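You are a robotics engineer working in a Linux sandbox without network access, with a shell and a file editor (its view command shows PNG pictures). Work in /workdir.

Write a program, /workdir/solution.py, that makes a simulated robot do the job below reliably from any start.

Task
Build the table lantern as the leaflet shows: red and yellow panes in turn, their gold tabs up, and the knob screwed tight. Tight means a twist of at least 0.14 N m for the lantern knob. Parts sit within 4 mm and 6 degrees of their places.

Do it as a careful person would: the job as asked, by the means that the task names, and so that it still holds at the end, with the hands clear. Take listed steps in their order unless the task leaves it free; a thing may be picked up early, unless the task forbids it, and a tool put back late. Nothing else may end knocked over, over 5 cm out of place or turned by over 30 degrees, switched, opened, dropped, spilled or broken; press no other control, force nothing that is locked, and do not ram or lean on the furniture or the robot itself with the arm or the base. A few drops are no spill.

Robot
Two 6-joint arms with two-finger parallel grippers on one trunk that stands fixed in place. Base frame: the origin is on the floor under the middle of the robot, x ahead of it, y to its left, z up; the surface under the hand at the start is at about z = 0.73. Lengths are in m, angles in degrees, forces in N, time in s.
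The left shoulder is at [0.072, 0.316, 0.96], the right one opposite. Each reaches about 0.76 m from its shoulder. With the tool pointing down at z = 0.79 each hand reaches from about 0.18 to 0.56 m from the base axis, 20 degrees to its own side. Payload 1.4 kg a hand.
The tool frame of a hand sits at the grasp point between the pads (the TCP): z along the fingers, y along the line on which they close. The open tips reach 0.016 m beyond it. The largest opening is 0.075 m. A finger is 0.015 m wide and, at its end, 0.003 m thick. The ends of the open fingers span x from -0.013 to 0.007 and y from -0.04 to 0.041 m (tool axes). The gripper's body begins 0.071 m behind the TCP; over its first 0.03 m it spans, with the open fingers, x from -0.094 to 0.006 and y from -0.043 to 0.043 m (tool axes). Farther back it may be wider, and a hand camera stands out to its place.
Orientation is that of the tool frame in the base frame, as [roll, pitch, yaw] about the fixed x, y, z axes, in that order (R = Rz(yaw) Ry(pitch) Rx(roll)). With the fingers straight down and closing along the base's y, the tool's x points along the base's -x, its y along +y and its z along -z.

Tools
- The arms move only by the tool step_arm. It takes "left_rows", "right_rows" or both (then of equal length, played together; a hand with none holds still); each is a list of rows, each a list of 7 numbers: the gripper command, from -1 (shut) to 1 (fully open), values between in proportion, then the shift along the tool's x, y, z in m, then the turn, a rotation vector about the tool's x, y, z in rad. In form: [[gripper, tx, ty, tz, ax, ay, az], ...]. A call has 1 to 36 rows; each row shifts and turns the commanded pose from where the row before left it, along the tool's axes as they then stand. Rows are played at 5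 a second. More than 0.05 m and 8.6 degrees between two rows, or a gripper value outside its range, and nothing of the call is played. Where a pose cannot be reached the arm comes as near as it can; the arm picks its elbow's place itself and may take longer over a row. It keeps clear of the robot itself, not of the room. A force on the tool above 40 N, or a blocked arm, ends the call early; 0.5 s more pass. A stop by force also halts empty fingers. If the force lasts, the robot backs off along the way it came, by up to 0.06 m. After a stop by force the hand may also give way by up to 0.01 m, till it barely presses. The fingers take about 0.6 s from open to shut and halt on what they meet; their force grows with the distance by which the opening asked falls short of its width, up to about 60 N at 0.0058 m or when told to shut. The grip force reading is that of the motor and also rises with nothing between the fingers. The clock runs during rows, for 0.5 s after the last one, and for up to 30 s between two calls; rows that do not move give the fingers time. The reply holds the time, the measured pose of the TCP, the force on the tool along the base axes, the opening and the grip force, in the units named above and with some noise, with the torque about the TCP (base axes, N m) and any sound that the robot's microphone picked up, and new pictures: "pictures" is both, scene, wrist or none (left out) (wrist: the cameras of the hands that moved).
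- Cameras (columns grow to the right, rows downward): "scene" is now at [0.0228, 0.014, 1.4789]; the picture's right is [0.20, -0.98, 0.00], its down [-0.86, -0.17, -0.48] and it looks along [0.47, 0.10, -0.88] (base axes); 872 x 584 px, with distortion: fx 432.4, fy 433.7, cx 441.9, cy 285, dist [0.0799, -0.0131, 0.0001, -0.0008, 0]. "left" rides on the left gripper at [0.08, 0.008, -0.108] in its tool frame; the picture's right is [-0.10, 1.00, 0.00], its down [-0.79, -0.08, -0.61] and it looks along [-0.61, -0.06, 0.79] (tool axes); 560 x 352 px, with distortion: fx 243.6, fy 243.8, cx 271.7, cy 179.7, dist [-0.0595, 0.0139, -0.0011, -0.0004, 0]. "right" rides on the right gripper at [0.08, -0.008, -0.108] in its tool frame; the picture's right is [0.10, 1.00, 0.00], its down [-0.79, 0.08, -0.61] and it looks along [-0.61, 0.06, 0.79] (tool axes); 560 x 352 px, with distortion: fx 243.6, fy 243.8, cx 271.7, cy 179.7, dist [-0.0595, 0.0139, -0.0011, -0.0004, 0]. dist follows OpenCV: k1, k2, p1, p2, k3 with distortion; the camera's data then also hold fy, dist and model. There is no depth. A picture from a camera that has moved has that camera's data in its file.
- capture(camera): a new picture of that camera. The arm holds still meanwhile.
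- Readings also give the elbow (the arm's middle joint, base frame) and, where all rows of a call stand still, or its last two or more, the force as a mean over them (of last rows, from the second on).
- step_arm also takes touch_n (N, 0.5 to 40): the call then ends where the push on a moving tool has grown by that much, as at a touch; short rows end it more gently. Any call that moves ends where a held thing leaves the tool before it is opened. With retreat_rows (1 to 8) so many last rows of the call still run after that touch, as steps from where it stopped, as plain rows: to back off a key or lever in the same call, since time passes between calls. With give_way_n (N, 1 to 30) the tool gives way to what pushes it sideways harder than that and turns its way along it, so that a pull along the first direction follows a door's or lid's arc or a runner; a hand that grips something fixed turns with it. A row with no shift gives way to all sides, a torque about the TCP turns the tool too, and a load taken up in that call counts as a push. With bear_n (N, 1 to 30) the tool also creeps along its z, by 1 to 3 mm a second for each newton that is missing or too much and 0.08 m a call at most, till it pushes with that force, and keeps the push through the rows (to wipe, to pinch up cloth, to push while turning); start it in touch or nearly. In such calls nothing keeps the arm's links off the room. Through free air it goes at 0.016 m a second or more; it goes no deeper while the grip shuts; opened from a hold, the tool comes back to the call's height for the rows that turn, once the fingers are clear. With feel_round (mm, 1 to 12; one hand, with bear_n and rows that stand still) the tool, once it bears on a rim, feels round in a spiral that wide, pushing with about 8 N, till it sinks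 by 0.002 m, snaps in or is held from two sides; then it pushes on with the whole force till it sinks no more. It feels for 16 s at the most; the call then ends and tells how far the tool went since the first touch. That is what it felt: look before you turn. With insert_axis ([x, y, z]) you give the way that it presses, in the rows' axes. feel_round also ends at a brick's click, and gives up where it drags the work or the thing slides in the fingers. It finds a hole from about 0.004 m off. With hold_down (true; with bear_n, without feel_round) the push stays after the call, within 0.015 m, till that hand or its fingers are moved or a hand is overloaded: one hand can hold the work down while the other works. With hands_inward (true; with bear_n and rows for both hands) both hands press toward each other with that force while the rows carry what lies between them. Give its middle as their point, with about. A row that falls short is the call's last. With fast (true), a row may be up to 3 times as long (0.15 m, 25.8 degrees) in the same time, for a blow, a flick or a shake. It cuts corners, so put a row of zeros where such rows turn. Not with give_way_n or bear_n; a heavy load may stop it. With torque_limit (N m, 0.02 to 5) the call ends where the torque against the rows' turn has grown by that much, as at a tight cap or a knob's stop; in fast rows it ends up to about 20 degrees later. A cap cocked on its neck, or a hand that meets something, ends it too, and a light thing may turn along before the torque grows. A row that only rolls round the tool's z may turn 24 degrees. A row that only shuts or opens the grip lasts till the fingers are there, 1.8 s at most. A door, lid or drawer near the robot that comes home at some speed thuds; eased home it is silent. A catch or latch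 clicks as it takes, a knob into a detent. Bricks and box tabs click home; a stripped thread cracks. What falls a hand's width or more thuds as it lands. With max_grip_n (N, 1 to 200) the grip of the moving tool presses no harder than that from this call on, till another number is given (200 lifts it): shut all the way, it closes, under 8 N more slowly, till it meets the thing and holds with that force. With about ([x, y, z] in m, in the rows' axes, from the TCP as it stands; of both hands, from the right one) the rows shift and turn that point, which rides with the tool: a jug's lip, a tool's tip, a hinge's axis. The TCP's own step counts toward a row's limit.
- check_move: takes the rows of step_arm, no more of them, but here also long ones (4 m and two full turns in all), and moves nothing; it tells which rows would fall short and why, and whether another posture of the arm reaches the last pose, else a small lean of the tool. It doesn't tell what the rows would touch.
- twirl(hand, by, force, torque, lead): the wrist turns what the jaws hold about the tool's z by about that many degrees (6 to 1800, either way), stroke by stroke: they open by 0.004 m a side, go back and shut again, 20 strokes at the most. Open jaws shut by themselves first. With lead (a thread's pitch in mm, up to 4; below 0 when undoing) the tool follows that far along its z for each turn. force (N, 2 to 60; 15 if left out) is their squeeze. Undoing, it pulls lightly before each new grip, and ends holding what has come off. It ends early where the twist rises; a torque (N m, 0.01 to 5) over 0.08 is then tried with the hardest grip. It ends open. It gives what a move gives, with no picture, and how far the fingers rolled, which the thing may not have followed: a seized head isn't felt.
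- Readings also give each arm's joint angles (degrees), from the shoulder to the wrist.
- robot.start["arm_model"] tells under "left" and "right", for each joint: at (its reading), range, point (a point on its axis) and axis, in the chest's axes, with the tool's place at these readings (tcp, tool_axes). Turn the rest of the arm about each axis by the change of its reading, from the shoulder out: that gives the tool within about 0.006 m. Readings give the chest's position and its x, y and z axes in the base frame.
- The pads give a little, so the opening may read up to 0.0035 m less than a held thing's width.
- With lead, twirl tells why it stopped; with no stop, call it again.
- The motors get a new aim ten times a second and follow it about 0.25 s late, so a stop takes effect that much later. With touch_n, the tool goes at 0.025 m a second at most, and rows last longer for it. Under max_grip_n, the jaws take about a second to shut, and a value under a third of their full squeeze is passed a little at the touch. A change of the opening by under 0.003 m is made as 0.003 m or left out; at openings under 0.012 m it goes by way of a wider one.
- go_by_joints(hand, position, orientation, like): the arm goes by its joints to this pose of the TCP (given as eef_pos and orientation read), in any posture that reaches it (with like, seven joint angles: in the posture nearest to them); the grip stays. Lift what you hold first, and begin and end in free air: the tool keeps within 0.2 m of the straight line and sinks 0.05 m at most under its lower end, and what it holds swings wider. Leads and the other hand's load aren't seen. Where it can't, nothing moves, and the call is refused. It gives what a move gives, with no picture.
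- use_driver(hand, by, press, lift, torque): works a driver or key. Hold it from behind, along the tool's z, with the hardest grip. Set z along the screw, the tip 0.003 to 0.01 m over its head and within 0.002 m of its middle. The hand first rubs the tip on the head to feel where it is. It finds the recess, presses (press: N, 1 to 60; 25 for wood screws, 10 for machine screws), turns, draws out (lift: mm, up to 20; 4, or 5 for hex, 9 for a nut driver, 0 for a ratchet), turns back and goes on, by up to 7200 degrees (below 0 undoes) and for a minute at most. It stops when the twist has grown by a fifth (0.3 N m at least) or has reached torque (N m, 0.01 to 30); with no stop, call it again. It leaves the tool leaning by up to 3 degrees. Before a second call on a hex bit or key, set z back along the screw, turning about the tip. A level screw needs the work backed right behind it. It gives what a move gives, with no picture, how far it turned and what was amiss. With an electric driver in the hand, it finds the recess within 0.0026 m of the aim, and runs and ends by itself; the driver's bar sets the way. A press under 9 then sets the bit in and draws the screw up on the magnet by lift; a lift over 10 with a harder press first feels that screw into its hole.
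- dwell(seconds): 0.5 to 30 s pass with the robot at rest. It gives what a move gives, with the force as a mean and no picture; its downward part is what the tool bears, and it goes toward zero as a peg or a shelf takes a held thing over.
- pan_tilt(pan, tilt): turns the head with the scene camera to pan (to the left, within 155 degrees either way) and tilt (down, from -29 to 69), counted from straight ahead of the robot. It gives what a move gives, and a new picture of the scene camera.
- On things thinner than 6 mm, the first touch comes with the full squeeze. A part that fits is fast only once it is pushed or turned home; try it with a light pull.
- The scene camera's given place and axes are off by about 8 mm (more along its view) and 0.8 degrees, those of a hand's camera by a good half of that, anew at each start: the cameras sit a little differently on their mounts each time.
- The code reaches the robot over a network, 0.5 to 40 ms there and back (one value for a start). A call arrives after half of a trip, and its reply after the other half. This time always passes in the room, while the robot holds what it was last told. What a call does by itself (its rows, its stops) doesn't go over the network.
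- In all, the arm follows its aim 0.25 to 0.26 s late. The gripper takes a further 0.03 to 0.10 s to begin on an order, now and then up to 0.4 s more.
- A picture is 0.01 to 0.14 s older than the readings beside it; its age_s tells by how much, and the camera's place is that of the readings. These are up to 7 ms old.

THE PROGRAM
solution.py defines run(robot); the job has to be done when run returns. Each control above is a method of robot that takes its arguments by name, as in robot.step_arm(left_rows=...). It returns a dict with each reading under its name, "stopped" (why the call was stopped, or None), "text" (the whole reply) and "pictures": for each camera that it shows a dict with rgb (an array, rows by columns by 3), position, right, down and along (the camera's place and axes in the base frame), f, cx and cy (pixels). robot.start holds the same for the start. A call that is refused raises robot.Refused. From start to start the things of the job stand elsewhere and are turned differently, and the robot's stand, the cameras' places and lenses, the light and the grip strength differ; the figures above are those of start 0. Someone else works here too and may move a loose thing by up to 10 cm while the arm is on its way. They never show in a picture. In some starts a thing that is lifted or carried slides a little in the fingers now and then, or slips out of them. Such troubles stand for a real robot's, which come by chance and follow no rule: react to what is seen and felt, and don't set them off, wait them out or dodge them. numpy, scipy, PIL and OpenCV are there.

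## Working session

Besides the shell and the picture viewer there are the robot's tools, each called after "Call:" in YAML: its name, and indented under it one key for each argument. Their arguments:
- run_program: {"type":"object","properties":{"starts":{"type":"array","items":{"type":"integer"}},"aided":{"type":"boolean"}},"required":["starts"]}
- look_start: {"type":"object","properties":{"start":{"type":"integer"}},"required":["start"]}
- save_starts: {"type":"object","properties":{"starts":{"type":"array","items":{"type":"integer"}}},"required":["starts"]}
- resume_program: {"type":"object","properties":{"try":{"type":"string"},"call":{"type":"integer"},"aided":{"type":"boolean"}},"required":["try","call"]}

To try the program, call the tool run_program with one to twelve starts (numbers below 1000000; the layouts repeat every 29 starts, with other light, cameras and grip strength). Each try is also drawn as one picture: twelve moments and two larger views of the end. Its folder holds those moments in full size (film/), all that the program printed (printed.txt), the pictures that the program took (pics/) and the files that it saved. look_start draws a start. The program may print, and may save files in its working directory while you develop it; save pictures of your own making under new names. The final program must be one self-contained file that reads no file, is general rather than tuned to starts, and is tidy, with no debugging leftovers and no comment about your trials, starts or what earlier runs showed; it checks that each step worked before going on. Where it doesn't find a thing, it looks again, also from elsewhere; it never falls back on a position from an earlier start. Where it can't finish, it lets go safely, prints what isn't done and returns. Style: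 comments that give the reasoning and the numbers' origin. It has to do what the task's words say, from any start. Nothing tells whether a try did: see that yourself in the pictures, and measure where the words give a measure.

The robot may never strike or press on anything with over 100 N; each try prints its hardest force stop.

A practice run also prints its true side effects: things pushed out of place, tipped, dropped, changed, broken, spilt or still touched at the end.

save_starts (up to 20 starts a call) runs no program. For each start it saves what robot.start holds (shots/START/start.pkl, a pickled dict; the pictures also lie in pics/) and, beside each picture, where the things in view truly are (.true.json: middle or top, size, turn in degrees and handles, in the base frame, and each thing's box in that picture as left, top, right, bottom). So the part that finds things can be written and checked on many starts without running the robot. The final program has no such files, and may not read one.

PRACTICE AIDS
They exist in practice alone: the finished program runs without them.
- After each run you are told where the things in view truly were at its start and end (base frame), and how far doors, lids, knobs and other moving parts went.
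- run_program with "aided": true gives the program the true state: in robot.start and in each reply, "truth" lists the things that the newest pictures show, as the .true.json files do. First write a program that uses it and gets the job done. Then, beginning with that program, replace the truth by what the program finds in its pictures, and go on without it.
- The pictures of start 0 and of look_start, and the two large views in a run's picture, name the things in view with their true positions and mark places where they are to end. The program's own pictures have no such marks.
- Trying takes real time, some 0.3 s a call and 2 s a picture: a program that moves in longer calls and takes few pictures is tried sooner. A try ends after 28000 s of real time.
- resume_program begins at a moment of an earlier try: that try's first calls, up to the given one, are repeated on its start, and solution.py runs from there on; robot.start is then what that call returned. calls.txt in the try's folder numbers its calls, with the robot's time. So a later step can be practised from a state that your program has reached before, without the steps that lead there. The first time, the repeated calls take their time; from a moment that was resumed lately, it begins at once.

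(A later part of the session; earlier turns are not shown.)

```bash
cd /workdir; cat src/a_head.py src/b_shape.py src/c_parts.py src/d_view.py
```

```text
import itertools
from collections import namedtuple
from functools import lru_cache

import cv2
import numpy as np
from scipy.spatial import ConvexHull, cKDTree
from scipy.spatial.transform import Rotation

MM = 0.001
DEG = np.pi / 180
EYE = np.eye(4)
X, Y, Z = np.eye(3)


# ---------------------------------------------------------------- rigid motions

def rot(vector):
    """Rotation matrix of a rotation vector (Rodrigues)."""
    return cv2.Rodrigues(np.asarray(vector, float))[0]


def rotvec(matrix):
    return Rotation.from_matrix(matrix[:3, :3]).as_rotvec()


def pose(place=(0, 0, 0), turn=None):
    """4 x 4 pose from a place and a rotation (matrix or rotation vector)."""
    T = np.eye(4)
    T[:3, 3] = place
    if turn is not None:
        T[:3, :3] = turn if np.ndim(turn) == 2 else rot(turn)
    return T


def inv(T):
    return pose(-T[:3, :3].T @ T[:3, 3], T[:3, :3].T)


def apply(T, points):
    return np.asarray(points) @ T[:3, :3].T + T[:3, 3]


def nudge(T, step):
    """T shifted and turned by a small step given in its own axes."""
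    return T @ pose(step[:3], step[3:])


def step_between(A, B):
    """The step, in A's axes, that nudges A to B."""
    D = inv(A) @ B
    return np.r_[D[:3, 3], rotvec(D)]


def adjoint(T):
    """Takes a small step in T's axes to the same motion in the outer axes."""
    R = T[:3, :3]
    return np.block([[R, np.cross(T[:3, 3], R.T).T], [0 * R, R]])


def spread(shift, turn):
    """Standard deviations of a pose from mm and degrees (one number or three each)."""
    return np.r_[np.ones(3) * shift * MM, np.ones(3) * turn * DEG]


def doubt(shift, turn, at=EYE):
    """Covariance of a pose that is off by so many mm and degrees in the frame `at`."""
    root = adjoint(at) * spread(shift, turn)
    return root @ root.T


def raised(T, height):
    return pose(height * Z) @ T


def backed(tools, height):
    """Tool poses (... x 4 x 4) raised within the plane between the jaws, so that these keep clear of what they straddle."""
    tools, across = tools.copy(), tools[..., :3, 1]
    tools[..., :3, 3] += height * (Z - across * across[..., 2:])
    return tools


def spins(count):
    return np.array([pose(turn=2 * np.pi * k / count * Z) for k in range(count)])


def gap_between(A, B):
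    """Shift and turn, in the outer axes, that take pose A to pose B."""
    return np.r_[B[:3, 3] - A[:3, 3], rotvec(B[:3, :3] @ A[:3, :3].T)]


def unit(v):
    return v / np.linalg.norm(v, axis=-1, keepdims=True)


def heading(angle):
    return np.array([np.cos(angle), np.sin(angle), 0.0])


def yaw_of(T):
    return np.arctan2(T[1, 0], T[0, 0])


def tilt_of(T):
    return np.arccos(np.clip(T[2, 2], -1, 1))


def wrap(angle, period=2 * np.pi):
    return (angle + period / 2) % period - period / 2


# ---------------------------------------------------------------- shapes

class Shape:
    """A rigid thing: the edges that show in a picture, and convex solids that hide and collide."""

    SPACING = 2.5 * MM      # between edge points: 2 to 4 pixels in a hand camera

    def __init__(self):
        self.points = np.zeros((0, 3))
        self.tangents = np.zeros((0, 3))
        self.faces = np.zeros((0, 3))       # for a marking, the normal of the face that it is on
        self.lathes = []
        self.planes = np.zeros((0, 4))
        self.first_plane = []
        self.solids = []
        self.corners = np.zeros((0, 3))
        self.skin = np.zeros((0, 3))

    def add_edges(self, points, tangents, at, face=0 * Z):
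        self.points = np.vstack([self.points, apply(at, points)])
        self.tangents = np.vstack([self.tangents, tangents @ at[:3, :3].T])
        self.faces = np.vstack([self.faces, np.tile(at[:3, :3] @ face, (len(points), 1))])

    def line(self, a, b, at=EYE, face=0 * Z):
        a, b = np.asarray(a, float), np.asarray(b, float)
        count = max(1, int(np.linalg.norm(b - a) / self.SPACING))
        share = (np.arange(count)[:, None] + 0.5) / count
        self.add_edges(a + share * (b - a), np.tile(unit(b - a), (count, 1)), at, face)

    def loop(self, corners, at=EYE, face=0 * Z):
        for a, b in zip(corners, np.roll(corners, -1, axis=0)):
            self.line(a, b, at, face)

    def circle(self, radius, z, at=EYE):
        angle = np.linspace(0, 2 * np.pi, max(12, int(2 * np.pi * radius / self.SPACING)), endpoint=False)
        c, s = np.cos(angle), np.sin(angle)
        self.add_edges(np.c_[radius * c, radius * s, z + 0 * c], np.c_[-s, c, 0 * c], at)

    def solid(self, corners, at=EYE):
        corners = apply(at, corners)
        hull = ConvexHull(corners)
        planes = np.unique(hull.equations.round(6), axis=0)
        self.first_plane.append(len(self.planes))
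        self.planes = np.vstack([self.planes, planes])
        self.solids.append(corners)
        self.corners = np.vstack(self.solids)
        # Points all over the surface, one to a cell of 6 mm, stand for the solid as an obstacle.
        shares = np.array([(i, j, 24 - i - j) for i in range(25) for j in range(25 - i)]) / 24
        points = np.vstack([corners, *(shares @ corners[hull.simplices])])
        self.skin = np.vstack([self.skin, points[np.unique(points // (6 * MM), axis=0, return_index=True)[1]]])

    def prism(self, outline, z0, z1, at=EYE, edges=True):
        low, high = (np.c_[outline, np.full(len(outline), z)] for z in (z0, z1))
        self.solid(np.vstack([low, high]), at)
        if edges:
            self.loop(low, at)
            self.loop(high, at)
            for a, b in zip(low, high):
                self.line(a, b, at)

    def lathe(self, profile, at=EYE, solid=True):
        """A convex turned body from (radius, z) pairs; its outline depends on the view."""
        if solid:
            self.solid(np.vstack([np.c_[polygon(r, 10), np.full(10, z)] for r, z in profile]), at)
        for (r0, z0), (r1, z1) in zip(profile, profile[1:]):
            count = max(1, int(np.hypot(r1 - r0, z1 - z0) / self.SPACING))
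            share = (np.arange(count) + 0.5) / count
            self.lathes.append((at, r0 + share * (r1 - r0), z0 + share * (z1 - z0), (r1 - r0) / (z1 - z0)))

    def edges(self, eye):
        """All edge points and their tangents as seen from a place in the shape's own frame."""
        # At a grazing view, markings crowd so that they would be mistaken for the face's own edges.
        plain = (unit(eye - self.points) * self.faces).sum(axis=1) >= 0.3 * np.linalg.norm(self.faces, axis=1)
        points, tangents = [self.points[plain]], [self.tangents[plain]]
        for at, r, z, slope in self.lathes:
            e = apply(inv(at), eye)
            # On the outline the surface normal (cos a, sin a, -slope) is square to the line of sight.
            cosine = (r + slope * (e[2] - z)) / max(np.hypot(e[0], e[1]), 1e-6)
            ok = np.abs(cosine) < 1
            for side in (-1, 1):
                a = np.arctan2(e[1], e[0]) + side * np.arccos(cosine[ok])
                c, s = np.cos(a), np.sin(a)
                points.append(apply(at, np.c_[r[ok] * c, r[ok] * s, z[ok]]))
                tangents.append(unit(np.c_[slope * c, slope * s, 1 + 0 * c]) @ at[:3, :3].T)
        return np.vstack(points), np.vstack(tangents)

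    def hides(self, points, eye, grow):
        """Which of the lines from the points to the eye pass through the shape, grown by so much."""
        if not self.first_plane:
            return np.zeros(len(points), bool)
        normals, offsets = self.planes[:, :3], self.planes[:, 3] - grow
        start = (points @ normals.T + offsets).astype(np.float32)
        change = (normals @ eye + offsets).astype(np.float32) - start
        crossing = -start / np.where(np.abs(change) < 1e-9, 1e-9, change)
        enter = np.maximum.reduceat(np.where(change < 0, crossing, 0), self.first_plane, axis=1)
        leave = np.minimum.reduceat(np.where(change >= 0, crossing, 1), self.first_plane, axis=1)
        return (np.maximum(enter, 0) < np.minimum(leave, 1)).any(axis=1)

    def distance(self, points):
        """A lower bound of each point's distance from the shape; below 0 inside it."""
        heights = points @ self.planes[:, :3].T + self.planes[:, 3]
        return np.maximum.reduceat(heights, self.first_plane, axis=1).min(axis=1)


class Group:
    """Several shapes, as (shape, pose) pairs, that are matched to a picture as one."""

    def __init__(self, members):
        self.members = members
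        self.skin = np.vstack([apply(T, shape.skin) for shape, T in members])

    def edges(self, eye):
        each = [(T, *shape.edges(apply(inv(T), eye))) for shape, T in self.members]
        return np.vstack([apply(T, points) for T, points, _ in each]), np.vstack([along @ T[:3, :3].T for T, _, along in each])

    def hides(self, points, eye, grow):
        hidden = np.zeros(len(points), bool)
        for shape, T in self.members:
            hidden[~hidden] = shape.hides(apply(inv(T), points[~hidden]), apply(inv(T), eye), grow)
        return hidden


def polygon(radius, count=6):
    angle = np.arange(count) * 2 * np.pi / count
    return radius * np.c_[np.cos(angle), np.sin(angle)]


def rectangle(length, width):
    return np.array([[1, 1], [-1, 1], [-1, -1], [1, -1]]) * [length / 2, width / 2]




# ---------------------------------------------------------------- the parts
# Sizes are in mm, measured in calibrated pictures. Each part's frame has z up from its bottom;
# the hexagons have a corner on x.

TABLE, JAW_SPAN = 0.73, 0.075
TABLE_SIZE = np.array([0.7, 1.19])
SOCKETS = [pose(85 * MM * heading(k * 60 * DEG)) for k in range(6)]
# A slot's y points outward, as a pane's does, and its x along the side.
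SLOTS = [pose(73.6 * MM * heading((k * 60 + 30) * DEG), (k - 1) * 60 * DEG * Z) for k in range(6)]
COLLARS = [pose(np.array([55 * i, 27 * j, 20]) * MM) for i in (-1, 0, 1) for j in (-1, 1)]
BAYS = [pose(np.array([0, 50 * i - 125, 14]) * MM) for i in range(6)]
FLOOR, POST, PEG, CROWN, PANE = np.array([26.5, 141, 13, 12, 153]) * MM


def mm(*values):
    return np.array(values, float) * MM


def add_rails(shape, profile, edges):
    """The pair of rails on each side of a hexagon, from (distance to the slot's middle, z) pairs."""
    for at in SLOTS:
        for side in (-1, 1):
            shape.solid(mm(*[(x, side * y, z) for y, z in profile for x in (-35, 35)]), at)
            for y, z in edges:
                shape.line(mm(-31, side * y, z), mm(31, side * y, z), at)


def foot_shape():
    shape = Shape()
    shape.prism(polygon(112 * MM), 2.3 * MM, 11.8 * MM)
    shape.prism(polygon(106.1 * MM), 16.5 * MM, 26.2 * MM)
    for radius, top, at in [(24.7, 38, EYE)] + [(11.1, 40, at) for at in SOCKETS]:
        shape.lathe(mm((radius, 26.2), (radius, top)), at)
        shape.circle(radius * MM, top * MM, at)
    add_rails(shape, [(3, 26.2), (3, 35.3), (5.8, 37.3), (8.3, 37.3), (8.3, 26.2)], [(5.8, 37.3), (8.3, 37.3), (8.3, 26.2)])
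    return shape


def crown_shape():
    shape = Shape()
    for at in SOCKETS:
        shape.lathe(mm((11.1, 0), (11.1, 11.7)), at)
        for radius, z in mm((11.1, 0), (11.1, 11.7), (5.1, 11.7)):
            shape.circle(radius, z, at)
    add_rails(shape, [(3.2, 0), (3.2, 9.7), (5, 11.7), (11, 11.7), (11, 0)], [(3.2, 0), (5, 11.7), (11, 11.7), (11, 0)])
    return shape


def candle_shape():
    shape = Shape()
    shape.lathe(mm((17.7, 0), (18.8, 2), (18.8, 68), (17.7, 70)))
    shape.circle(18.3 * MM, 0.7 * MM)
    shape.circle(18.3 * MM, 69.5 * MM)
    shape.lathe(mm((2, 74), (5, 81), (1, 94)))
    return shape


def post_shape():
    shape = Shape()
    for radius, low, high in [(4.5, 1, 13), (7.5, 13, 22), (7.5, 42, 99), (7.5, 119, 128), (4.5, 128, 140)]:
        shape.lathe(mm((radius, low), (radius, high)))
    for radius, z in mm((3.8, 0), (7.5, 13), (7.5, 128), (3.8, 141)):
        shape.circle(radius, z)
    shape.prism(polygon(6.5 * MM, 8), 13 * MM, 128 * MM, edges=False)
    return shape


def stand_shape():
    shape = Shape()
    shape.prism(rectangle(150 * MM, 95 * MM), 0, 17 * MM)
    for at in COLLARS:
        shape.lathe(mm((10.7, -3), (10.7, 14)), at)
        shape.circle(10.7 * MM, 14 * MM, at)
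    return shape


def pane_shape():
    shape = Shape()
    shape.prism(rectangle(59.6 * MM, 5 * MM), 0, PANE)
    for y in (-2.5, 2.5):
        shape.loop(mm((-26.3, y, 14.5), (26.3, y, 14.5), (26.3, y, 124.5), (-26.3, y, 124.5)), face=np.sign(y) * Y)
        for z in (144.3, 150.7):
            shape.line(mm(-16, y, z), mm(16, y, z), face=np.sign(y) * Y)
    return shape


def ground_shape():
    """The rim of a pane's picture, where only the ground colour shows."""
    shape = Shape()
    shape.prism(rectangle(59.6 * MM, 5 * MM), 0, PANE, edges=False)
    for y in (-2.5, 2.5):
        shape.loop(mm((-22, y, 20), (22, y, 20), (22, y, 119), (-22, y, 119)), face=np.sign(y) * Y)
    return shape


def rack_shape():
    shape = Shape()
    shape.prism(rectangle(84 * MM, 284 * MM), 0, 12.4 * MM)
    for at in BAYS:
        for y in (-5, 5):
            shape.prism(rectangle(73 * MM, 4 * MM), 0, 23 * MM, at @ pose(mm(0, y, 0)))
    return shape


def roof_shape(whole=True):
    """Not whole: only the boss and its stud count in a picture."""
    shape = Shape()
    for radius, low, high in mm((70.3, 0, 8.2), (79, 8.2, 23.3), (108, 23.3, 27.1)):
        shape.prism(polygon(radius), low, high, edges=whole)
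    ridge = mm((107.2, 27.2), (73.6, 34.1), (44.4, 45.7), (17.7, 64.3))
    for (r0, z0), (r1, z1) in zip(ridge, ridge[1:]):
        shape.solid(np.vstack([np.c_[polygon(r), np.full(6, z - MM)] for r, z in ((r0, z0), (r1, z1))]))
        for corner in spins(6) if whole else []:
            rod = corner @ pose([r0, 0, z0], np.arctan2(r1 - r0, z1 - z0) * Y)
            shape.lathe([(1.8 * MM, 0), (1.8 * MM, np.hypot(r1 - r0, z1 - z0))], rod, solid=False)
    shape.lathe(mm((14.7, 64.5), (14.7, 86.5)))
    shape.circle(14.7 * MM, 64.5 * MM)
    shape.circle(14.7 * MM, 86.5 * MM)
    shape.lathe(mm((2.7, 86.5), (2.7, 97), (1.7, 99)))
    return shape


def knob_shape():
    shape = Shape()
    shape.lathe(mm((14, 0), (14, 16), (5.7, 21.4)))
    shape.lathe(mm((5.7, 21.4), (8.3, 27.2), (2.6, 36.5)))
    for radius, z in mm((14, 0), (14, 16), (2.6, 36.5)):
        shape.circle(radius, z)
    return shape


def leaflet_shape():
    """An A3 board that leans back, with the edges of its title and of the hexagon printed on it."""
    shape, board = Shape(), pose(turn=31 * DEG * Y)
    shape.loop(mm((0, 212, 0), (0, -212, 0), (0, -212, 301), (0, 212, 301)), board)
    shape.loop(np.c_[np.zeros(6), polygon(55 * MM) + mm(-142, 63)], board)
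    for z in (277, 294):
        shape.line(mm(0, 198, z), mm(0, -34, z), board)
    for y, z in itertools.product(np.arange(-159, 160, 106), (50, 150, 251)):
        shape.prism(rectangle(6 * MM, 106 * MM), -50 * MM, 50 * MM, board @ pose(mm(3.5, y, z)), edges=False)
    return shape


def table_shape():
    """The far edge and the two sides; the near edge may lie under the robot's platform."""
    shape, corners = Shape(), np.c_[rectangle(*TABLE_SIZE), np.zeros(4)]
    for a, b in ((1, 0), (0, 3), (3, 2)):
        shape.line(corners[a], corners[b])
    return shape


@lru_cache(maxsize=None)
def jaw_shape(gap):
    """Fingers and gripper body in the tool's frame, at an opening in mm."""
    shape = Shape()
    for side in (-1, 1):
        def corners(*points):
            return mm(*[(x, side * (gap / 2 + y), z) for x, y, z in points])

        # Cross-sections: z, the far edge's x, the pad's y, the back's y. The near face is at x = 6.
        sections = [(15, -7, -0.6, 2.9), (-12.3, -31, 0.9, 7.3), (-50, -66, 3, 23.1), (-66, -80, 4, 27)]
        for pair in zip(sections, sections[1:]):
            shape.solid(corners(*[(x, y, z) for z, far, pad, back in pair for x in (6, far) for y in (pad, back)]))
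        lines = [((6, 2.85, 12.8), (6, 7.3, -12.3)), ((6, 7.3, -12.3), (6, 23.1, -50))]
        if gap > 30:
            lines += [((-6.8, -0.58, 12.8), (-47, 2.1, -30)), ((6, -0.58, 12.8), (6, 3, -50))]
        for line in lines:
            shape.line(*corners(*line))
    shape.solid(mm(*[(x, y, z) for x in (-94, 7) for y in (-52, 52) for z in (-65, -100)]))
    return shape


def wrist_shape():
    """The gripper's motor and the hand camera on its stalk, in the tool's frame."""
    shape = Shape()
    shape.prism(polygon(40 * MM, 8), -200 * MM, -100 * MM, pose(mm(-44, 0, 0)), edges=False)
    shape.prism(rectangle(34 * MM, 48 * MM), -28 * MM, 3 * MM, pose(mm(80, 0, -108), -37.6 * DEG * Y), edges=False)
    shape.solid(mm(*[(x, y, z) for x in (-10, 85) for y in (-15, 15) for z in (-115, -145)]))
    return shape


def link_shape(length, near, far):
    """A link along z; it stands out by `near` on the inside of the arm's bend and by `far` outside."""
    shape = Shape()
    shape.solid(mm(*[(x, y, z) for x in (near, -far) for y in (-38, 38) for z in (-35, length + 35)]))
    return shape


def trunk_shape():
    """The robot's own platform and the pole of its head, in the room's frame."""
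    shape = Shape()
    for y in np.arange(-387, 388, 86):
        shape.prism(rectangle(130 * MM, 86 * MM), 0.77, 0.872, pose(mm(97, y, 0)), edges=False)
    for z in np.arange(0.87, 1.5, 0.1):
        shape.prism(polygon(36 * MM, 8), z, z + 0.1, pose(mm(-55, 0, 0)), edges=False)
    return shape
# ---------------------------------------------------------------- pictures

class View:
    """One picture, with its lens and the edge maps that shapes are matched against."""

    BINS = 8                # edge directions told apart in the coarse search

    def __init__(self, picture):
        self.rgb = picture['rgb'].astype(np.float32) / 255
        self.height, self.width = self.rgb.shape[:2]
        self.focal = np.array([picture['f'], picture.get('fy', picture['f'])])
        self.centre = np.array([picture['cx'], picture['cy']])
        self.dist = np.asarray(picture.get('dist', np.zeros(5)), float)
        axes = np.c_[picture['right'], picture['down'], picture['along']]
        self.read = pose(picture['position'], Rotation.from_matrix(axes).as_matrix())
        # Edges are located in the picture as it is, but their strength counts against the
        # brightness around them, so that dark wood in shadow weighs like a lit table.
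        self.smooth = cv2.GaussianBlur(self.rgb, (0, 0), 0.6)
        self.level = np.sqrt(cv2.GaussianBlur(self.rgb.max(axis=2), (0, 0), 2.0) + 0.05)
        self.maps = {}

    def project(self, points):
        """Pixels of points given in the camera's frame."""
        x, y = np.moveaxis(points[..., :2] / np.maximum(points[..., 2:], 0.01), -1, 0)
        k1, k2, p1, p2, k3 = self.dist
        r2 = np.minimum(x * x + y * y, 3.0)     # the lens formula holds only inside the picture
        radial = 1 + r2 * (k1 + r2 * (k2 + r2 * k3))
        u = x * radial + 2 * p1 * x * y + p2 * (r2 + 2 * x * x)
        v = y * radial + 2 * p2 * x * y + p1 * (r2 + 2 * y * y)
        return np.stack([u, v], axis=-1) * self.focal + self.centre

    def rays(self, pixels):
        """Lines of sight (z = 1) of pixels."""
        matrix = np.array([[self.focal[0], 0, self.centre[0]], [0, self.focal[1], self.centre[1]], [0, 0, 1]])
        flat = cv2.undistortPoints(np.asarray(pixels, float).reshape(-1, 1, 2), matrix, self.dist)[:, 0]
        return np.c_[flat, np.ones(len(flat))]

    def inside(self, pixels, margin=3):
        return ((pixels > margin) & (pixels < [self.width - 1 - margin, self.height - 1 - margin])).all(axis=-1)

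    @staticmethod
    def sample(image, pixels):
        """Image values at a table (rows x columns x 2) of pixels."""
        return cv2.remap(image, pixels.astype(np.float32), None, cv2.INTER_LINEAR, borderMode=cv2.BORDER_REPLICATE)

    def warm(self, table):
        """Where the picture is redder or yellower than the grey table (these pixels), as every part is."""
        red, _, blue = cv2.split(cv2.GaussianBlur(self.rgb, (0, 0), 1.2))
        warmth = (red - blue) / (red + blue + 0.05)
        local = cv2.morphologyEx(warmth, cv2.MORPH_TOPHAT, np.ones((171, 171), np.uint8))
        return (local > 0.05) & (warmth > np.median(warmth[self.index(table)]) + 0.03)

    def depths(self, hiders):
        """How far off the known shapes are in the pixels that they take up, with a rim of two; 9 m elsewhere."""
        depth = np.full((self.height, self.width), 9, np.float32)
        solids = [apply(T, corners) for shape, T, _ in hiders for corners in shape.solids]
        for seen in sorted(solids, key=lambda seen: -seen[:, 2].mean()):
            if seen[:, 2].min() > 0.02:
                cv2.fillConvexPoly(depth, cv2.convexHull(np.rint(self.project(seen)).astype(np.int32)), seen[:, 2].mean())
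        depth[[0, -1]] = depth[:, [0, -1]] = 0
        return cv2.erode(depth, np.ones((5, 5), np.uint8))

    def index(self, pixels):
        """Row and column of the nearest pixels inside the picture."""
        return (np.clip(pixels[..., 1] + 0.5, 0, self.height - 1).astype(int),
                np.clip(pixels[..., 0] + 0.5, 0, self.width - 1).astype(int))

    def edge_map(self, reach):
        """For each direction, how well an edge runs within about `reach` pixels of each pixel."""
        if reach not in self.maps:
            gx, gy = (cv2.Sobel(self.smooth, cv2.CV_32F, *order, scale=1 / 8) for order in ((1, 0), (0, 1)))
            xx, xy, yy = ((a * b).sum(axis=2) / self.level ** 2 for a, b in ((gx, gx), (gx, gy), (gy, gy)))
            layers = []
            for angle in np.arange(self.BINS) * np.pi / self.BINS:
                c, s = np.cos(angle), np.sin(angle)
                across = np.maximum(c * c * xx + 2 * c * s * xy + s * s * yy, 0)
                layer = (across / (xx + yy + 1e-6)) ** 3 * across / (across + 0.08 ** 2)
                if reach > 1:
                    disc = cv2.getStructuringElement(cv2.MORPH_ELLIPSE, (reach | 1, reach | 1))
                    layer = cv2.dilate(layer.astype(np.float32), disc)
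                layer = cv2.GaussianBlur(layer.astype(np.float32), (0, 0), 0.6 * reach)
                # Clutter has edges everywhere; taking off part of the local mean keeps it from attracting.
                layer -= 0.5 * cv2.GaussianBlur(layer, (0, 0), 2 * reach + 3)
                layer[[0, -1]] = layer[:, [0, -1]] = 0
                layers.append(layer)
            self.maps[reach] = np.array(layers)
        return self.maps[reach]

    def edge_score(self, pixels, normals, reach):
        """Edge-map values at the pixels, for edges with these normals."""
        layer = np.rint(np.arctan2(normals[..., 1], normals[..., 0]) * self.BINS / np.pi).astype(int) % self.BINS
        return self.edge_map(reach)[(layer, *self.index(pixels))]

    def nearest_edges(self, pixels, normals, reach):
        """Along each normal: the distance to the likeliest edge, its weight (0: none) and its way to the light."""
        step = 0.5
        steps = np.arange(-reach - 1.5, reach + 1.51, step)
        along = normals[:, ::-1] * [1, -1]
        line = pixels[:, None] + steps[None, :, None] * normals[:, None]
        profile = sum(self.sample(self.smooth, line + t * along[:, None]) for t in (-1, 0, 1)) / 3
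        change = profile[:, 2:] - profile[:, :-2]
        slope = np.linalg.norm(change, axis=2) / self.sample(self.level, pixels[:, None])
        before, middle, after = slope[:, :-2], slope[:, 1:-1], slope[:, 2:]
        steps = steps[2:-2]
        merit = middle * ((middle >= before) & (middle > after)) * np.exp(-0.5 * (steps / (0.6 * reach)) ** 2)
        best = (np.arange(len(pixels)), merit.argmax(axis=1))
        bend = np.minimum(before[best] - 2 * middle[best] + after[best], -1e-9)
        distance = steps[best[1]] + step * np.clip(0.5 * (before[best] - after[best]) / bend, -0.5, 0.5)
        # Grain alone gives slopes up to about 0.02.
        weight = np.clip((middle[best] - 0.02) / 0.08, 0, 1) * (merit[best] > 0)
        return distance, weight, unit(change[:, 1:-1][best] + 1e-9).sum(axis=1) / np.sqrt(3)


def visible_edges(view, shape, T, hiders):
    """The edge points of a shape at T (camera frame) that show: points, tangents in its own frame.

    hiders lists (shape, pose in the camera frame, margin) of all else that may be in the way.
    """
    eye = inv(T)[:3, 3]
    points, tangents = shape.edges(eye)
    seen = apply(T, points)
    keep = (seen[:, 2] > 0.03) & view.inside(view.project(seen))
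    points, tangents = points[keep], tangents[keep]
    for other, place, margin in [(shape, T, -0.3 * MM)] + hiders:
        back = inv(place)
        keep = ~other.hides(apply(back @ T, points), back[:3, 3], margin)
        points, tangents = points[keep], tangents[keep]
    return points, tangents


def edge_pixels(view, T, points, tangents):
    """Pixels, picture normals and foreshortening (pixels per edge point) of edge points."""
    pixels = view.project(apply(T, points))
    along = view.project(apply(T, points + 0.1 * Shape.SPACING * tangents)) - pixels
    length = np.linalg.norm(along, axis=1) + 1e-9
    return pixels, along[:, ::-1] * [1, -1] / length[:, None], 10 * length


class Search:
    """What a picture leaves unexplained: the warm pixels that no known thing takes up."""

    def __init__(self, view, camera, places, hiders):
        self.view, self.camera, self.places = view, camera, places
        self.depths = view.depths(hiders)
        self.covered = self.depths < 9
        table = view.project(apply(inv(camera), places))
        bare = table[~self.covered[view.index(table)]]
        self.fresh = ~self.covered & (view.warm(bare) if len(bare) > 100 else False)

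    def fills(self, points):
        """The share of points (camera frame, ... x n x 3) that are not on bare table; 0 unless some explain fresh pixels."""
        where = self.view.index(self.view.project(points))
        return (self.fresh | self.covered)[where].mean(axis=-1) * (self.fresh[where].mean(axis=-1) > 0.15)

    def poses(self, shape, rests):
        """Tries a shape in each rest pose at each place; returns the best few distinct poses in the room."""
        random, back, view = np.random.default_rng(0), inv(self.camera), self.view
        shifts = (self.places @ back[:3, :3].T).astype(np.float32)
        skin, outlines, found = random.choice(shape.skin, 32), {}, []
        reach = 3 if self.camera[2, 3] > TABLE + 0.5 else 5       # about half the places' spacing, in pixels
        for rest in rests:
            T, kept = back @ rest, np.arange(len(shifts))
            for count in (6, 32):
                filled = self.fills(apply(T, skin[:count]).astype(np.float32) + shifts[kept, None])
                kept, filled = kept[filled > 0.65], filled[filled > 0.65]
            # Which edges show changes little within some 15 degrees of view.
            eyes = (self.camera[:3, 3] - self.places[kept] - rest[:3, 3]) @ rest[:3, :3]
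            sides = np.rint(4 * unit(eyes))
            for key in np.unique(sides, axis=0):
                same = (sides == key).all(axis=1)
                if tuple(key) not in outlines:
                    points, tangents = shape.edges(eyes[same][0])
                    shown = random.permutation(len(points))[:600]
                    shown = shown[~shape.hides(points[shown], eyes[same][0], -0.3 * MM)][:150]
                    outlines[tuple(key)] = points[shown], points[shown] + MM * tangents[shown]
                seen, ahead = (apply(T, points).astype(np.float32) + shifts[kept[same], None] for points in outlines[tuple(key)])
                pixels = view.project(seen)
                shows = seen[..., 2] < self.depths[view.index(pixels)]
                scores = view.edge_score(pixels, (view.project(ahead) - pixels)[..., ::-1] * [1, -1], reach) * shows
                scores = scores.mean(axis=1) / np.sqrt(shows.mean(axis=1) + 0.01) + 0.1 * filled[same]
                found += [(score, place, rest) for score, place in zip(scores, self.places[kept[same]])]
        best, apart = [], max(12 * MM, 0.1 * np.ptp(skin, axis=0).max())
        for _, place, rest in sorted(found, key=lambda entry: -entry[0])[:600]:
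            T = pose(place) @ rest
            if len(best) < 8 and all(np.abs(apply(T, skin) - apply(other, skin)).max() > apart for other in best):
                best.append(T)
        return best
```

```bash
cd /workdir; cat src/e_a_kin.py src/e_parts_how.py src/f_belief.py src/g_arm.py
```

```text
# ---------------------------------------------------------------- kinematics

class Linkage:
    """One arm in closed form. Joints: swing, shoulder, elbow, wrist pitch, wrist yaw, roll.

    The three middle joints bend in one upright plane and are counted from straight up;
    the lengths and ranges are those of robot.start['arm_model'].
    """

    SHOULDER, UPPER, FORE, CRANK, WRIST = 0.02, 0.264, 0.245, 0.06, 0.074
    TCP = np.array([0.044, 0, 0.166])       # from the wrist's centre, in the tool's axes
    LOW = np.array([-140, -88, 14, -88, -88, -118]) * DEG       # the elbow is stretched at 14
    HIGH = np.array([140, 118, 175, 88, 88, 118]) * DEG

    def __init__(self, start, side):
        points = np.array(start['arm_model'][side]['point']) + start['chest position']
        self.base = np.array([*points[0, :2], points[1, 2]])

    def frames(self, q):
        """Tool pose, and a point on and the axis of each joint, for joint angles (... x 6)."""
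        swing, shoulder, elbow, pitch, yaw, roll = np.moveaxis(q, -1, 0)
        out = np.stack([np.cos(swing), np.sin(swing), 0 * swing], axis=-1)
        across = np.cross(Z, out)

        def leaning(angle):
            return np.sin(angle)[..., None] * out + np.cos(angle)[..., None] * Z

        bend = shoulder + elbow + pitch
        points = [self.base + 0 * out, self.base + self.SHOULDER * out]
        points.append(points[-1] + self.UPPER * leaning(shoulder))
        points.append(points[-1] + self.FORE * leaning(shoulder + elbow) + self.CRANK * leaning(shoulder + elbow - np.pi / 2))
        points += 2 * [points[-1] + self.WRIST * leaning(bend)]
        hinge = leaning(bend + np.pi / 2)
        z = np.cos(yaw)[..., None] * leaning(bend) - np.sin(yaw)[..., None] * across
        x = np.cos(roll)[..., None] * hinge + np.sin(roll)[..., None] * np.cross(z, hinge)
        T = np.zeros(q.shape[:-1] + (4, 4))
        T[..., :3, :3] = np.stack([x, np.cross(z, x), z], axis=-1)
        T[..., :3, 3] = points[-1] + T[..., :3, :3] @ self.TCP
        T[..., 3, 3] = 1
        return T, np.stack(points, axis=-2), np.stack([Z + 0 * out, across, across, across, hinge, z], axis=-2)

    def tool(self, q):
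        return self.frames(q)[0]

    def joints(self, T):
        """Joint angles for tool poses (... x 4 x 4); out of reach, the elbow comes out below its range."""
        centre = T[..., :3, 3] - T[..., :3, :3] @ self.TCP - self.base
        swing = np.arctan2(centre[..., 1], centre[..., 0])
        c, s = np.cos(swing)[..., None], np.sin(swing)[..., None]
        out, across = c * T[..., 0, :3] + s * T[..., 1, :3], c * T[..., 1, :3] - s * T[..., 0, :3]
        bend = np.arctan2(out[..., 2], T[..., 2, 2]) % (2 * np.pi)
        reach = np.hypot(centre[..., 0], centre[..., 1]) - self.SHOULDER - self.WRIST * np.sin(bend)
        rise = centre[..., 2] - self.WRIST * np.cos(bend)
        fore = np.hypot(self.FORE, self.CRANK)
        cosine = (reach ** 2 + rise ** 2 - self.UPPER ** 2 - fore ** 2) / (2 * self.UPPER * fore)
        knee = np.arccos(np.clip(cosine, -1, 1)) - np.maximum(cosine - 1, 0)
        shoulder = np.arctan2(reach, rise) - np.arctan2(fore * np.sin(knee), self.UPPER + fore * np.cos(knee))
        elbow = knee + np.arctan2(self.CRANK, self.FORE)
        return np.stack([swing, shoulder, elbow, bend - shoulder - elbow,
                         -np.arcsin(np.clip(across[..., 2], -1, 1)), np.arctan2(across[..., 0], across[..., 1])], axis=-1)

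    def room(self, q):
        """The least angle left to the end of any joint's range; the elbow's stretch counts a third."""
        low = (q - self.LOW) * [1, 1, 1 / 3, 1, 1, 1]
        return np.minimum(low, self.HIGH - q).min(axis=-1)


def grasp(place, facing, pitch):
    """Tool pose at a place: the fingers point down, then swing up by pitch toward the heading `facing`."""
    return pose(place, rot(facing * Z) @ rot((np.pi - pitch) * Y))


# ---------------------------------------------------------------- how each part is held and fitted

PAD = pose(mm(0, 0, 8))     # the middle of the pads' ends, where they touch first
AROUND = range(0, 360, 15)

# holds: tool poses in the part's frame; width and opening of the jaws in m; squeeze in N;
# tilt: the tool's lean from upright, in degrees, that serves best; flat: the pads lie on flat faces.
Grip = namedtuple('Grip', 'holds width opening squeeze tilt flat', defaults=[False])

# entry: the part's height over its seat at the first touch; rest: the height at which it is let go;
# points: the places on it that must meet their counterparts, to within `tolerance`;
# play: how loosely it sits, in mm and degrees.
Joint = namedtuple('Joint', 'entry rest points tolerance play')

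# period: the turn in degrees after which it looks the same (0: any); rests: how it can lie on the table;
# share: how much of its outline a picture must show; weight in N; rise: the lift that frees it;
# grips and side_grips: for when it is upright and when it lies on its side.
Kind = namedtuple('Kind', 'shape period rests share weight rise grips side_grips joint',
                  defaults=(0.5, 0, 0, (), (), None))


def grasps(place, facings, pitches, at=EYE):
    """Tool poses, in a part's frame, that have the pads at a place; angles in degrees."""
    return np.array([at @ grasp(place, f * DEG, p * DEG) @ inv(PAD) for p in pitches for f in facings])


def side_grasps(place, facing=180):
    """Holds on a lying part from above, with the hand either way round, leaning toward the part's top."""
    pitches = np.arange(45, 91, 5)
    return np.vstack([grasps(place, [facing], pitches), grasps(place, [facing + 180], -pitches)])


def lying(height, middle, up=X):
    """A part on its side, with the axis `up` upward and its middle over the origin."""
    turn = np.array([Z, np.cross(up, Z), up])
    return pose(height * MM * Z, turn) @ pose(-middle * MM * Z)


TIP = np.zeros((1, 3))
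KINDS = {
    'foot': Kind(foot_shape(), 60, [EYE], 0.5, 8.0, 25 * MM,
                 [Grip(grasps(mm(0, 0, 37), AROUND, (5, 15, 25, 35)), 49.4 * MM, 62 * MM, 60, 10)]),
    'roof': Kind(roof_shape(), 60, [EYE], 0.4, 2.5, 50 * MM,
                 [Grip(grasps(mm(0, 0, 79), AROUND, range(5, 61, 5)), 30 * MM, 50 * MM, 60, 25)], (),
                 Joint(14 * MM, 0, np.c_[polygon(70 * MM), np.zeros(6)], 1.2 * MM, ([1, 1, .5], [.3, .3, 1.5]))),
    # The crown is held across the two rails of one side.
    'crown': Kind(crown_shape(), 60, [EYE], 0.5, 0.8, 50 * MM,
                  [Grip(np.vstack([grasps(mm(0, 0, 10.5), (0, 180), range(0, 41, 10), at) for at in SLOTS]),
                        22 * MM, 45 * MM, 60, 20, True)], (),
                  Joint(13 * MM, 0, np.array(SOCKETS)[:, :3, 3], 1.2 * MM, ([1, 1, .5], [.3, .3, .5]))),
    'rack': Kind(rack_shape(), 180, [EYE], 0.45),
    'stand': Kind(stand_shape(), 180, [EYE], 0.45),
    'leaflet': Kind(leaflet_shape(), 90, [EYE], 0.4),
    'post': Kind(post_shape(), 0, [lying(7.5, 70.5)], 0.4, 0.3, 40 * MM,
                 [Grip(grasps(mm(0, 0, 92), AROUND, range(15, 46, 5)), 16 * MM, 32 * MM, 60, 25),
                  Grip(grasps(mm(0, 0, 138), AROUND, range(5, 46, 10)), 9.5 * MM, 24 * MM, 60, -10)],
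                 [Grip(side_grasps(mm(3.5, 0, 80)), 16 * MM, 36 * MM, 60, 20)],
                 Joint(13.5 * MM, 0, TIP, 0.7 * MM, ([.4, .4, .5], [.5, .5, 0]))),
    # A pane is held at its tab, by the faces or by the edges, and let go before the fingers meet the crown.
    'pane': Kind(pane_shape(), 360, [lying(2.5, 76.5, Y)], 0.5, 0.3, 35 * MM,
                 [Grip(grasps(mm(0, 0, 147), (0, 180), range(-10, 51, 5)), 5 * MM, 22 * MM, 40, 20, True),
                  Grip(grasps(mm(0, 0, 147), (90, 270), range(20, 61, 5)), 60 * MM, 72 * MM, 20, 25)],
                 [Grip(side_grasps(mm(0, 7.5, 140), 270), 60 * MM, 75 * MM, 30, 20)],
                 Joint(140 * MM, 5 * MM, mm((-30, 0, 0), (30, 0, 0)), 0.7 * MM, ([.7, .5, .5], [.3, .3, .5]))),
    'candle': Kind(candle_shape(), 0, [EYE, lying(19, 35)], 0.4, 0.6, 50 * MM,
                   [Grip(grasps(mm(0, 0, 55), AROUND, range(5, 51, 5)), 38 * MM, 55 * MM, 20, 25)],
                   [Grip(side_grasps(mm(0, 0, 50)), 38 * MM, 58 * MM, 30, 20)],
                   Joint(12 * MM, 0, TIP, 0.6 * MM, ([.7, .7, .5], [.3, .3, 0]))),
    # The knob slides 7 mm onto the stud before the thread takes.
    'knob': Kind(knob_shape(), 0, [lying(14, 18), EYE], 0.5, 0.3, 40 * MM,
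                 [Grip(grasps(mm(0, 0, 11.5), AROUND, range(20, 46, 5)), 28 * MM, 50 * MM, 30, 35)],
                 [Grip(side_grasps(mm(0, 0, 11)), 28 * MM, 50 * MM, 30, 20),
                  Grip(np.vstack([pose(turn=roll * DEG * Z) @ side_grasps(mm(3.5, 0, 11)) for roll in (-25, -13, 13, 25)]), 28 * MM, 38 * MM, 30, 0)],
                 Joint(7 * MM, 0, TIP, 0.4 * MM, ([.5, .5, 1], [1, 1, 0]))),
}


def flat(T):
    """The upright pose on the table below T, with the same heading."""
    return pose([*T[:2, 3], TABLE], yaw_of(T) * Z)


# ---------------------------------------------------------------- what is known, and how well

FIXED = np.zeros((6, 6))


class Belief:
    """One Kalman filter over the errors of all things, cameras and arms.

    The readings are off by up to 6 degrees and the fits are about a millimetre wide, so every
    picture serves both to place the things in it and to calibrate the arm that took it.
    """

    SIZE = 220

    def __init__(self):
        self.cover = np.zeros((self.SIZE, self.SIZE))
        self.members = []

    def enrol(self, member, cover):
        start = self.members[-1].block.stop if self.members else 0
        member.block = slice(start, start + len(cover))
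        self.members.append(member)
        self.loosen(member.block, cover)

    def save(self):
        return self.cover.copy(), [dict(vars(member)) for member in self.members]

    def restore(self, saved):
        self.cover = saved[0].copy()
        for member, values in zip(self.members, saved[1]):
            vars(member).update(values)

    def loosen(self, block, cover):
        self.cover[block, block] += cover

    def recast(self, block, jacobian):
        """Makes a block's errors a linear function of all present errors."""
        self.cover[block] = jacobian @ self.cover
        self.cover[:, block] = self.cover @ jacobian.T

    def learn(self, jacobian, surprise, noise):
        shared = self.cover @ jacobian.T
        gain = np.linalg.solve(jacobian @ shared + noise, shared.T).T
        self.cover -= gain @ shared.T
        self.cover = (self.cover + self.cover.T) / 2
        for member in self.members:
            member.correct(gain[member.block] @ surprise)


class Thing:
    """A part, a holder or a camera, posed in its parent: the room (None), another thing or an arm."""

    def __init__(self, belief, name, shape=None, parent=None, T=EYE, cover=FIXED):
        self.belief, self.name, self.shape, self.parent, self.T = belief, name, shape, parent, T
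        self.slip = FIXED       # how it may be found shifted without warning
        self.lost = False
        belief.enrol(self, cover)

    def put(self, parent, T, cover, slip=FIXED):
        """Gives it a new pose that owes nothing to the old one."""
        self.parent, self.T, self.slip, self.lost = parent, T, slip, False
        self.belief.recast(self.block, np.zeros((6, Belief.SIZE)))
        self.belief.loosen(self.block, cover)

    def pass_to(self, parent, cover, slip):
        """Gives it a new parent where it stands; cover is what the change may do to its pose."""
        T = self.world()
        self.belief.recast(self.block, adjoint(inv(T)) @ (self.jacobian() - parent.jacobian()))
        self.belief.loosen(self.block, cover)
        self.parent, self.T, self.slip = parent, inv(parent.world()) @ T, slip

    def world(self):
        return self.parent.world() @ self.T if self.parent else self.T

    def jacobian(self):
        """Its motion in the room's axes for each error in the filter."""
        J = self.parent.jacobian() if self.parent else np.zeros((6, Belief.SIZE))
        J[:, self.block] = adjoint(self.world())
        return J

    def correct(self, step):
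        self.T = nudge(self.T, step)


def edge_slopes(view, T, points, normals):
    """How far each edge point moves across its edge, in pixels, for each small step of the pose."""
    seen = apply(T, points)
    pixels = view.project(seen)
    slope = np.stack([((view.project(seen + 1e-5 * axis) - pixels) * normals).sum(axis=1) for axis in T[:3, :3].T], axis=1) / 1e-5
    return np.c_[slope, np.cross(points, slope)]


class Fit:
    """The pose of a shape in a picture, found near a forecast T whose covariance is `cover`."""

    def __init__(self, view, shape, T, cover, hiders):
        self.view, self.forecast = view, T
        self.cover = cover + doubt(0.05, 0.02)
        self.step, self.information = np.zeros(6), np.zeros((6, 6))
        self.share = self.length = 0.0
        points, tangents = visible_edges(view, shape, T, hiders)
        if len(points) < 15:
            return
        _, normals, lengths = edge_pixels(view, T, points, tangents)
        slopes = edge_slopes(view, T, points, normals)
        blur = np.percentile(np.sqrt(((slopes @ self.cover) * slopes).sum(axis=1)), 90)
        if blur > 1.2:
            self.search(points, normals, lengths, blur)
            points, tangents = visible_edges(view, shape, self.pose(), hiders)
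        if len(points) >= 15:
            self.refine(points, tangents)

    def pose(self):
        return nudge(self.forecast, self.step)

    def search(self, points, normals, lengths, blur):
        """Breeds random poses toward the best overlap with ever sharper edge maps."""
        random = np.random.default_rng(0)
        chosen = np.argsort(random.random(len(points)) / np.minimum(lengths, 2.5))[:240]
        points, normals = points[chosen], normals[chosen]
        root = np.linalg.cholesky(self.cover)
        draws = random.normal(size=(int(min(400 * blur, 5000)), 6))
        draws[0] = 0
        for reach, kept in [(9, 100), (9, 60), (5, 40), (5, 30), (3, 30), (3, 20), (1, 20), (1, 10)]:
            if reach > 1.5 * blur + 1.5:
                continue
            steps = draws @ root.T
            turned = points @ Rotation.from_rotvec(steps[:, 3:]).as_matrix().transpose(0, 2, 1)
            pixels = self.view.project(apply(self.forecast, turned + steps[:, None, :3]).astype(np.float32))
            score = self.view.edge_score(pixels, normals[None], reach).mean(axis=1) - 0.003 * (draws ** 2).sum(axis=1)
            best = draws[np.argsort(-score)[:kept]]
            a, b, c = best[random.integers(kept, size=(3, 500))]
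            draws = np.vstack([best, a + 0.6 * (b - c)])
        self.step = root @ draws[0]

    def refine(self, points, tangents):
        """Draws each edge point to the nearest edge in the picture, by robust least squares.

        Blur and gloss shift all edges toward the dark by up to half a pixel. That shift is fitted
        too, for on a slender part it would pass for several millimetres of distance.
        """
        prior, bias = np.linalg.inv(self.cover), 0.0
        for reach in (3, 2.5, 2, 2, 1.5, 1.5):
            T = self.pose()
            pixels, normals, lengths = edge_pixels(self.view, T, points, tangents)
            distance, strength, lighter = self.view.nearest_edges(pixels, normals, reach)
            slopes = edge_slopes(self.view, T, points, normals)
            lengths = np.minimum(lengths, 2.5)
            # Neighbouring points err alike, so each 2.5 pixels of edge count with an error of 1 pixel.
            miss = distance - bias * lighter
            weight = strength * lengths / 2.5 / (1 + (4 * miss / reach) ** 2)
            to_bias = weight * lighter / (weight @ lighter ** 2 + 1 / 0.4 ** 2)
            weighted = slopes.T * weight - np.outer(slopes.T @ (weight * lighter), to_bias)
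            self.information = weighted @ slopes
            change = np.linalg.solve(self.information + prior, weighted @ distance - prior @ self.step)
            self.step, bias = self.step + change, to_bias @ (distance - slopes @ change)
        self.bias = bias
        self.seen = points[strength > 0.2]
        self.length = lengths.sum()
        self.share = lengths[(np.abs(miss) < 0.7) & (strength > 0.2)].sum() / self.length

    def reading(self):
        """What the picture alone says: the step from the forecast, and its covariance."""
        faint = 1e-4 * np.linalg.inv(self.cover)
        noise = np.linalg.inv(self.information + faint)
        step = self.step + noise @ np.linalg.solve(self.cover, self.step)
        # Shading and small errors of the shapes leave an outline off by 0.3 mm and 0.3 pixels, however
        # long it is. That tells most on the distance and the tilt, which are judged by its size.
        middle = self.seen.mean(axis=0)
        sight = middle - inv(self.pose())[:3, 3]
        size = np.linalg.norm(np.cross(self.seen - middle, unit(sight)), axis=1).mean()
        error = np.hypot(0.3 * MM, 0.3 * np.linalg.norm(sight) / self.view.focal[0])
        depth = np.r_[sight * error / size, 0, 0, 0]
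        return step, noise + np.outer(depth, depth) + doubt(0.3, 0.6 * error / size / DEG, pose(middle))


# ---------------------------------------------------------------- the arms

def euler_pose(place, angles):
    return pose(place, Rotation.from_euler('xyz', angles, degrees=True).as_matrix())


def read_pose(reply, side):
    return euler_pose(reply[side + '_eef_pos'], reply[side + '_orientation'])


class Arm:
    """An arm as it truly stands, given its readings and the errors learnt so far."""

    # Errors of the six joints, in degrees: prior mean and spread, from fits of pictures to readings.
    # The rows multiply: 1, the gravity torque (N m), its sign, the last direction of travel, and 1
    # again for a rest that holds only while the posture changes little.
    ERRORS = np.array([[0, 0, 0, 1.5, 0, 0], [0, .047, .02, .35, .6, 0], [0, 0, 0, .1, .1, 0],
                       [-.15, -.045, 0, -.03, -.06, -.07], [0, 0, 0, 0, 0, 0]]) * DEG
    SPREADS = np.array([[.7, .7, .7, 2.2, 2.2, 2.2], [0, .03, .04, .2, .4, 0], [0, 0, 0, .1, .1, .05],
                        [.05, .04, .03, .04, .05, .06], [.08, .08, .08, .12, .15, .15]]) * DEG
    MASSES = [0, 1.3, 0.9, 0.45, 0.4, 0.7]      # kg, carried beyond each joint
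    STIFFNESS = np.array([80, 80, 110, 14, 10, 10])      # N m / rad, from pressing on the table
    LINKS = [link_shape(264, 38, 38), link_shape(252, 35, 70), link_shape(74, 35, 70)]
    WRIST = wrist_shape()

    def __init__(self, belief, start, side):
        self.belief, self.side = belief, side
        self.linkage = Linkage(start, side)
        self.base = Thing(belief, 'base', T=pose(self.linkage.base + mm(5, 0, 0), -0.6 * DEG * Y), cover=doubt([6, 4, 4], [.4, .6, .3]))
        self.errors = self.ERRORS.copy()
        belief.enrol(self, np.diag(self.SPREADS.ravel() ** 2))
        self.command = read_pose(start, side)
        self.q = self.linkage.joints(self.command)
        self.gap, self.grip, self.twist = start[side + '_finger_gap'], 1.0, 0.0
        self.travel = np.zeros(6)
        self.holding, self.span, self.weight = None, 0.0, 0.0      # of a held thing: its Grip, the gap on it, its weight
        # How far the command has to lead a joint that moves backward or forward; refined in use.
        self.lead = np.array([[-.25, -.6, -.58, -.46, -.38, -.4], [.25, .47, .5, .38, .38, .4]]) * DEG
        self.mount = inv(self.command) @ View(start['pictures'][side]).read
        self.camera = Thing(belief, side, parent=self, T=self.mount, cover=doubt([3, 2.5, 4.5], 0.35))

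    def factors(self, q, travel):
        T, points, axes = self.linkage.frames(q)
        ends = np.concatenate([points[..., 1:, :], T[..., None, :3, 3]], axis=-2)
        moments = (points + ends) / 2 * np.c_[self.MASSES]
        beyond = np.cumsum(moments[..., ::-1, :], axis=-2)[..., ::-1, :] - points * np.c_[np.cumsum(self.MASSES[::-1])[::-1]]
        torque = (np.cross(beyond, -9.81 * Z) * axes).sum(axis=-1)
        return np.stack(np.broadcast_arrays(1.0, torque, np.tanh(torque / 0.05), travel, 1.0), axis=-2)

    def bent(self, q, travel=None):
        """True joint angles for read ones."""
        return q + (self.factors(q, self.travel if travel is None else travel) * self.errors).sum(axis=-2)

    def sag(self, q):
        """The joints' give under each newton that hangs from the tool, with the sign that makes up for it."""
        T, points, axes = self.linkage.frames(q)
        return np.cross(axes, T[:3, 3] - points)[:, 2] / self.STIFFNESS

    def friction(self, q):
        """Each joint's friction against its usual one: the shoulder's grows with the torque on it, some 5.5 N m."""
        torque = abs(self.factors(q, self.travel)[1, 1]) + self.weight * abs(self.sag(q)[1]) * self.STIFFNESS[1]
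        return np.array([1, (2.1 + torque) / 7.6, 1, 1, 1, 1])

    def stoop(self, place):
        """The change of the joints, by the shoulder alone, that lowers a place by 1 m; and the way that the place takes."""
        _, points, axes = self.linkage.frames(self.q)
        way = np.cross(axes[1], place - points[1])
        return -np.eye(6)[1] / way[2], unit(way)

    def shift(self):
        return self.base.T @ pose(-self.linkage.base)

    def world(self, q=None):
        return self.shift() @ self.linkage.tool(self.bent(self.q if q is None else q))

    def joints_for(self, T, travel=None):
        """The readings at which the tool is truly at T (... x 4 x 4)."""
        q = true = self.linkage.joints(inv(self.shift()) @ T)
        for _ in range(2):
            q = q + true - self.bent(q, travel)
        return q

    def jacobian(self):
        _, points, axes = self.linkage.frames(self.bent(self.q))
        twists = adjoint(self.shift()) @ np.c_[np.cross(points, axes), axes].T
        J = self.base.jacobian()
        J[:, self.block] = np.hstack([twists * factor for factor in self.factors(self.q, self.travel)])
        return J

    def correct(self, step):
        self.errors = self.errors + step.reshape(self.errors.shape)

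    def moved(self, path):
        """Takes note of joint readings passed on the way, the last being the present one."""
        change = np.linalg.norm(path[-1] - self.q)
        for q in path:
            self.travel = np.clip(self.travel + (q - self.q) / (0.25 * DEG), -1, 1)
            self.q = q
        kept, rest = np.exp(-change / (40 * DEG)), slice(self.block.stop - 6, self.block.stop)
        self.errors[-1] *= kept
        self.belief.cover[rest] *= kept
        self.belief.cover[:, rest] *= kept
        self.belief.loosen(rest, np.diag(self.SPREADS[-1] ** 2) * (1 - kept ** 2))

    def bodies(self, q=None, gap=None):
        """(shape, pose in the room) of the jaws, the wrist and the three links."""
        T, points, axes = self.linkage.frames(self.bent(self.q if q is None else q))
        places = [T, T]
        for a, b in zip(points[1:4], points[2:5]):
            places.append(pose(a, np.c_[np.cross(axes[1], unit(b - a)), axes[1], unit(b - a)]))
        shapes = [jaw_shape(round((self.gap if gap is None else gap) / MM)), self.WRIST] + self.LINKS
        return [(shape, self.shift() @ place) for shape, place in zip(shapes, places)]
```

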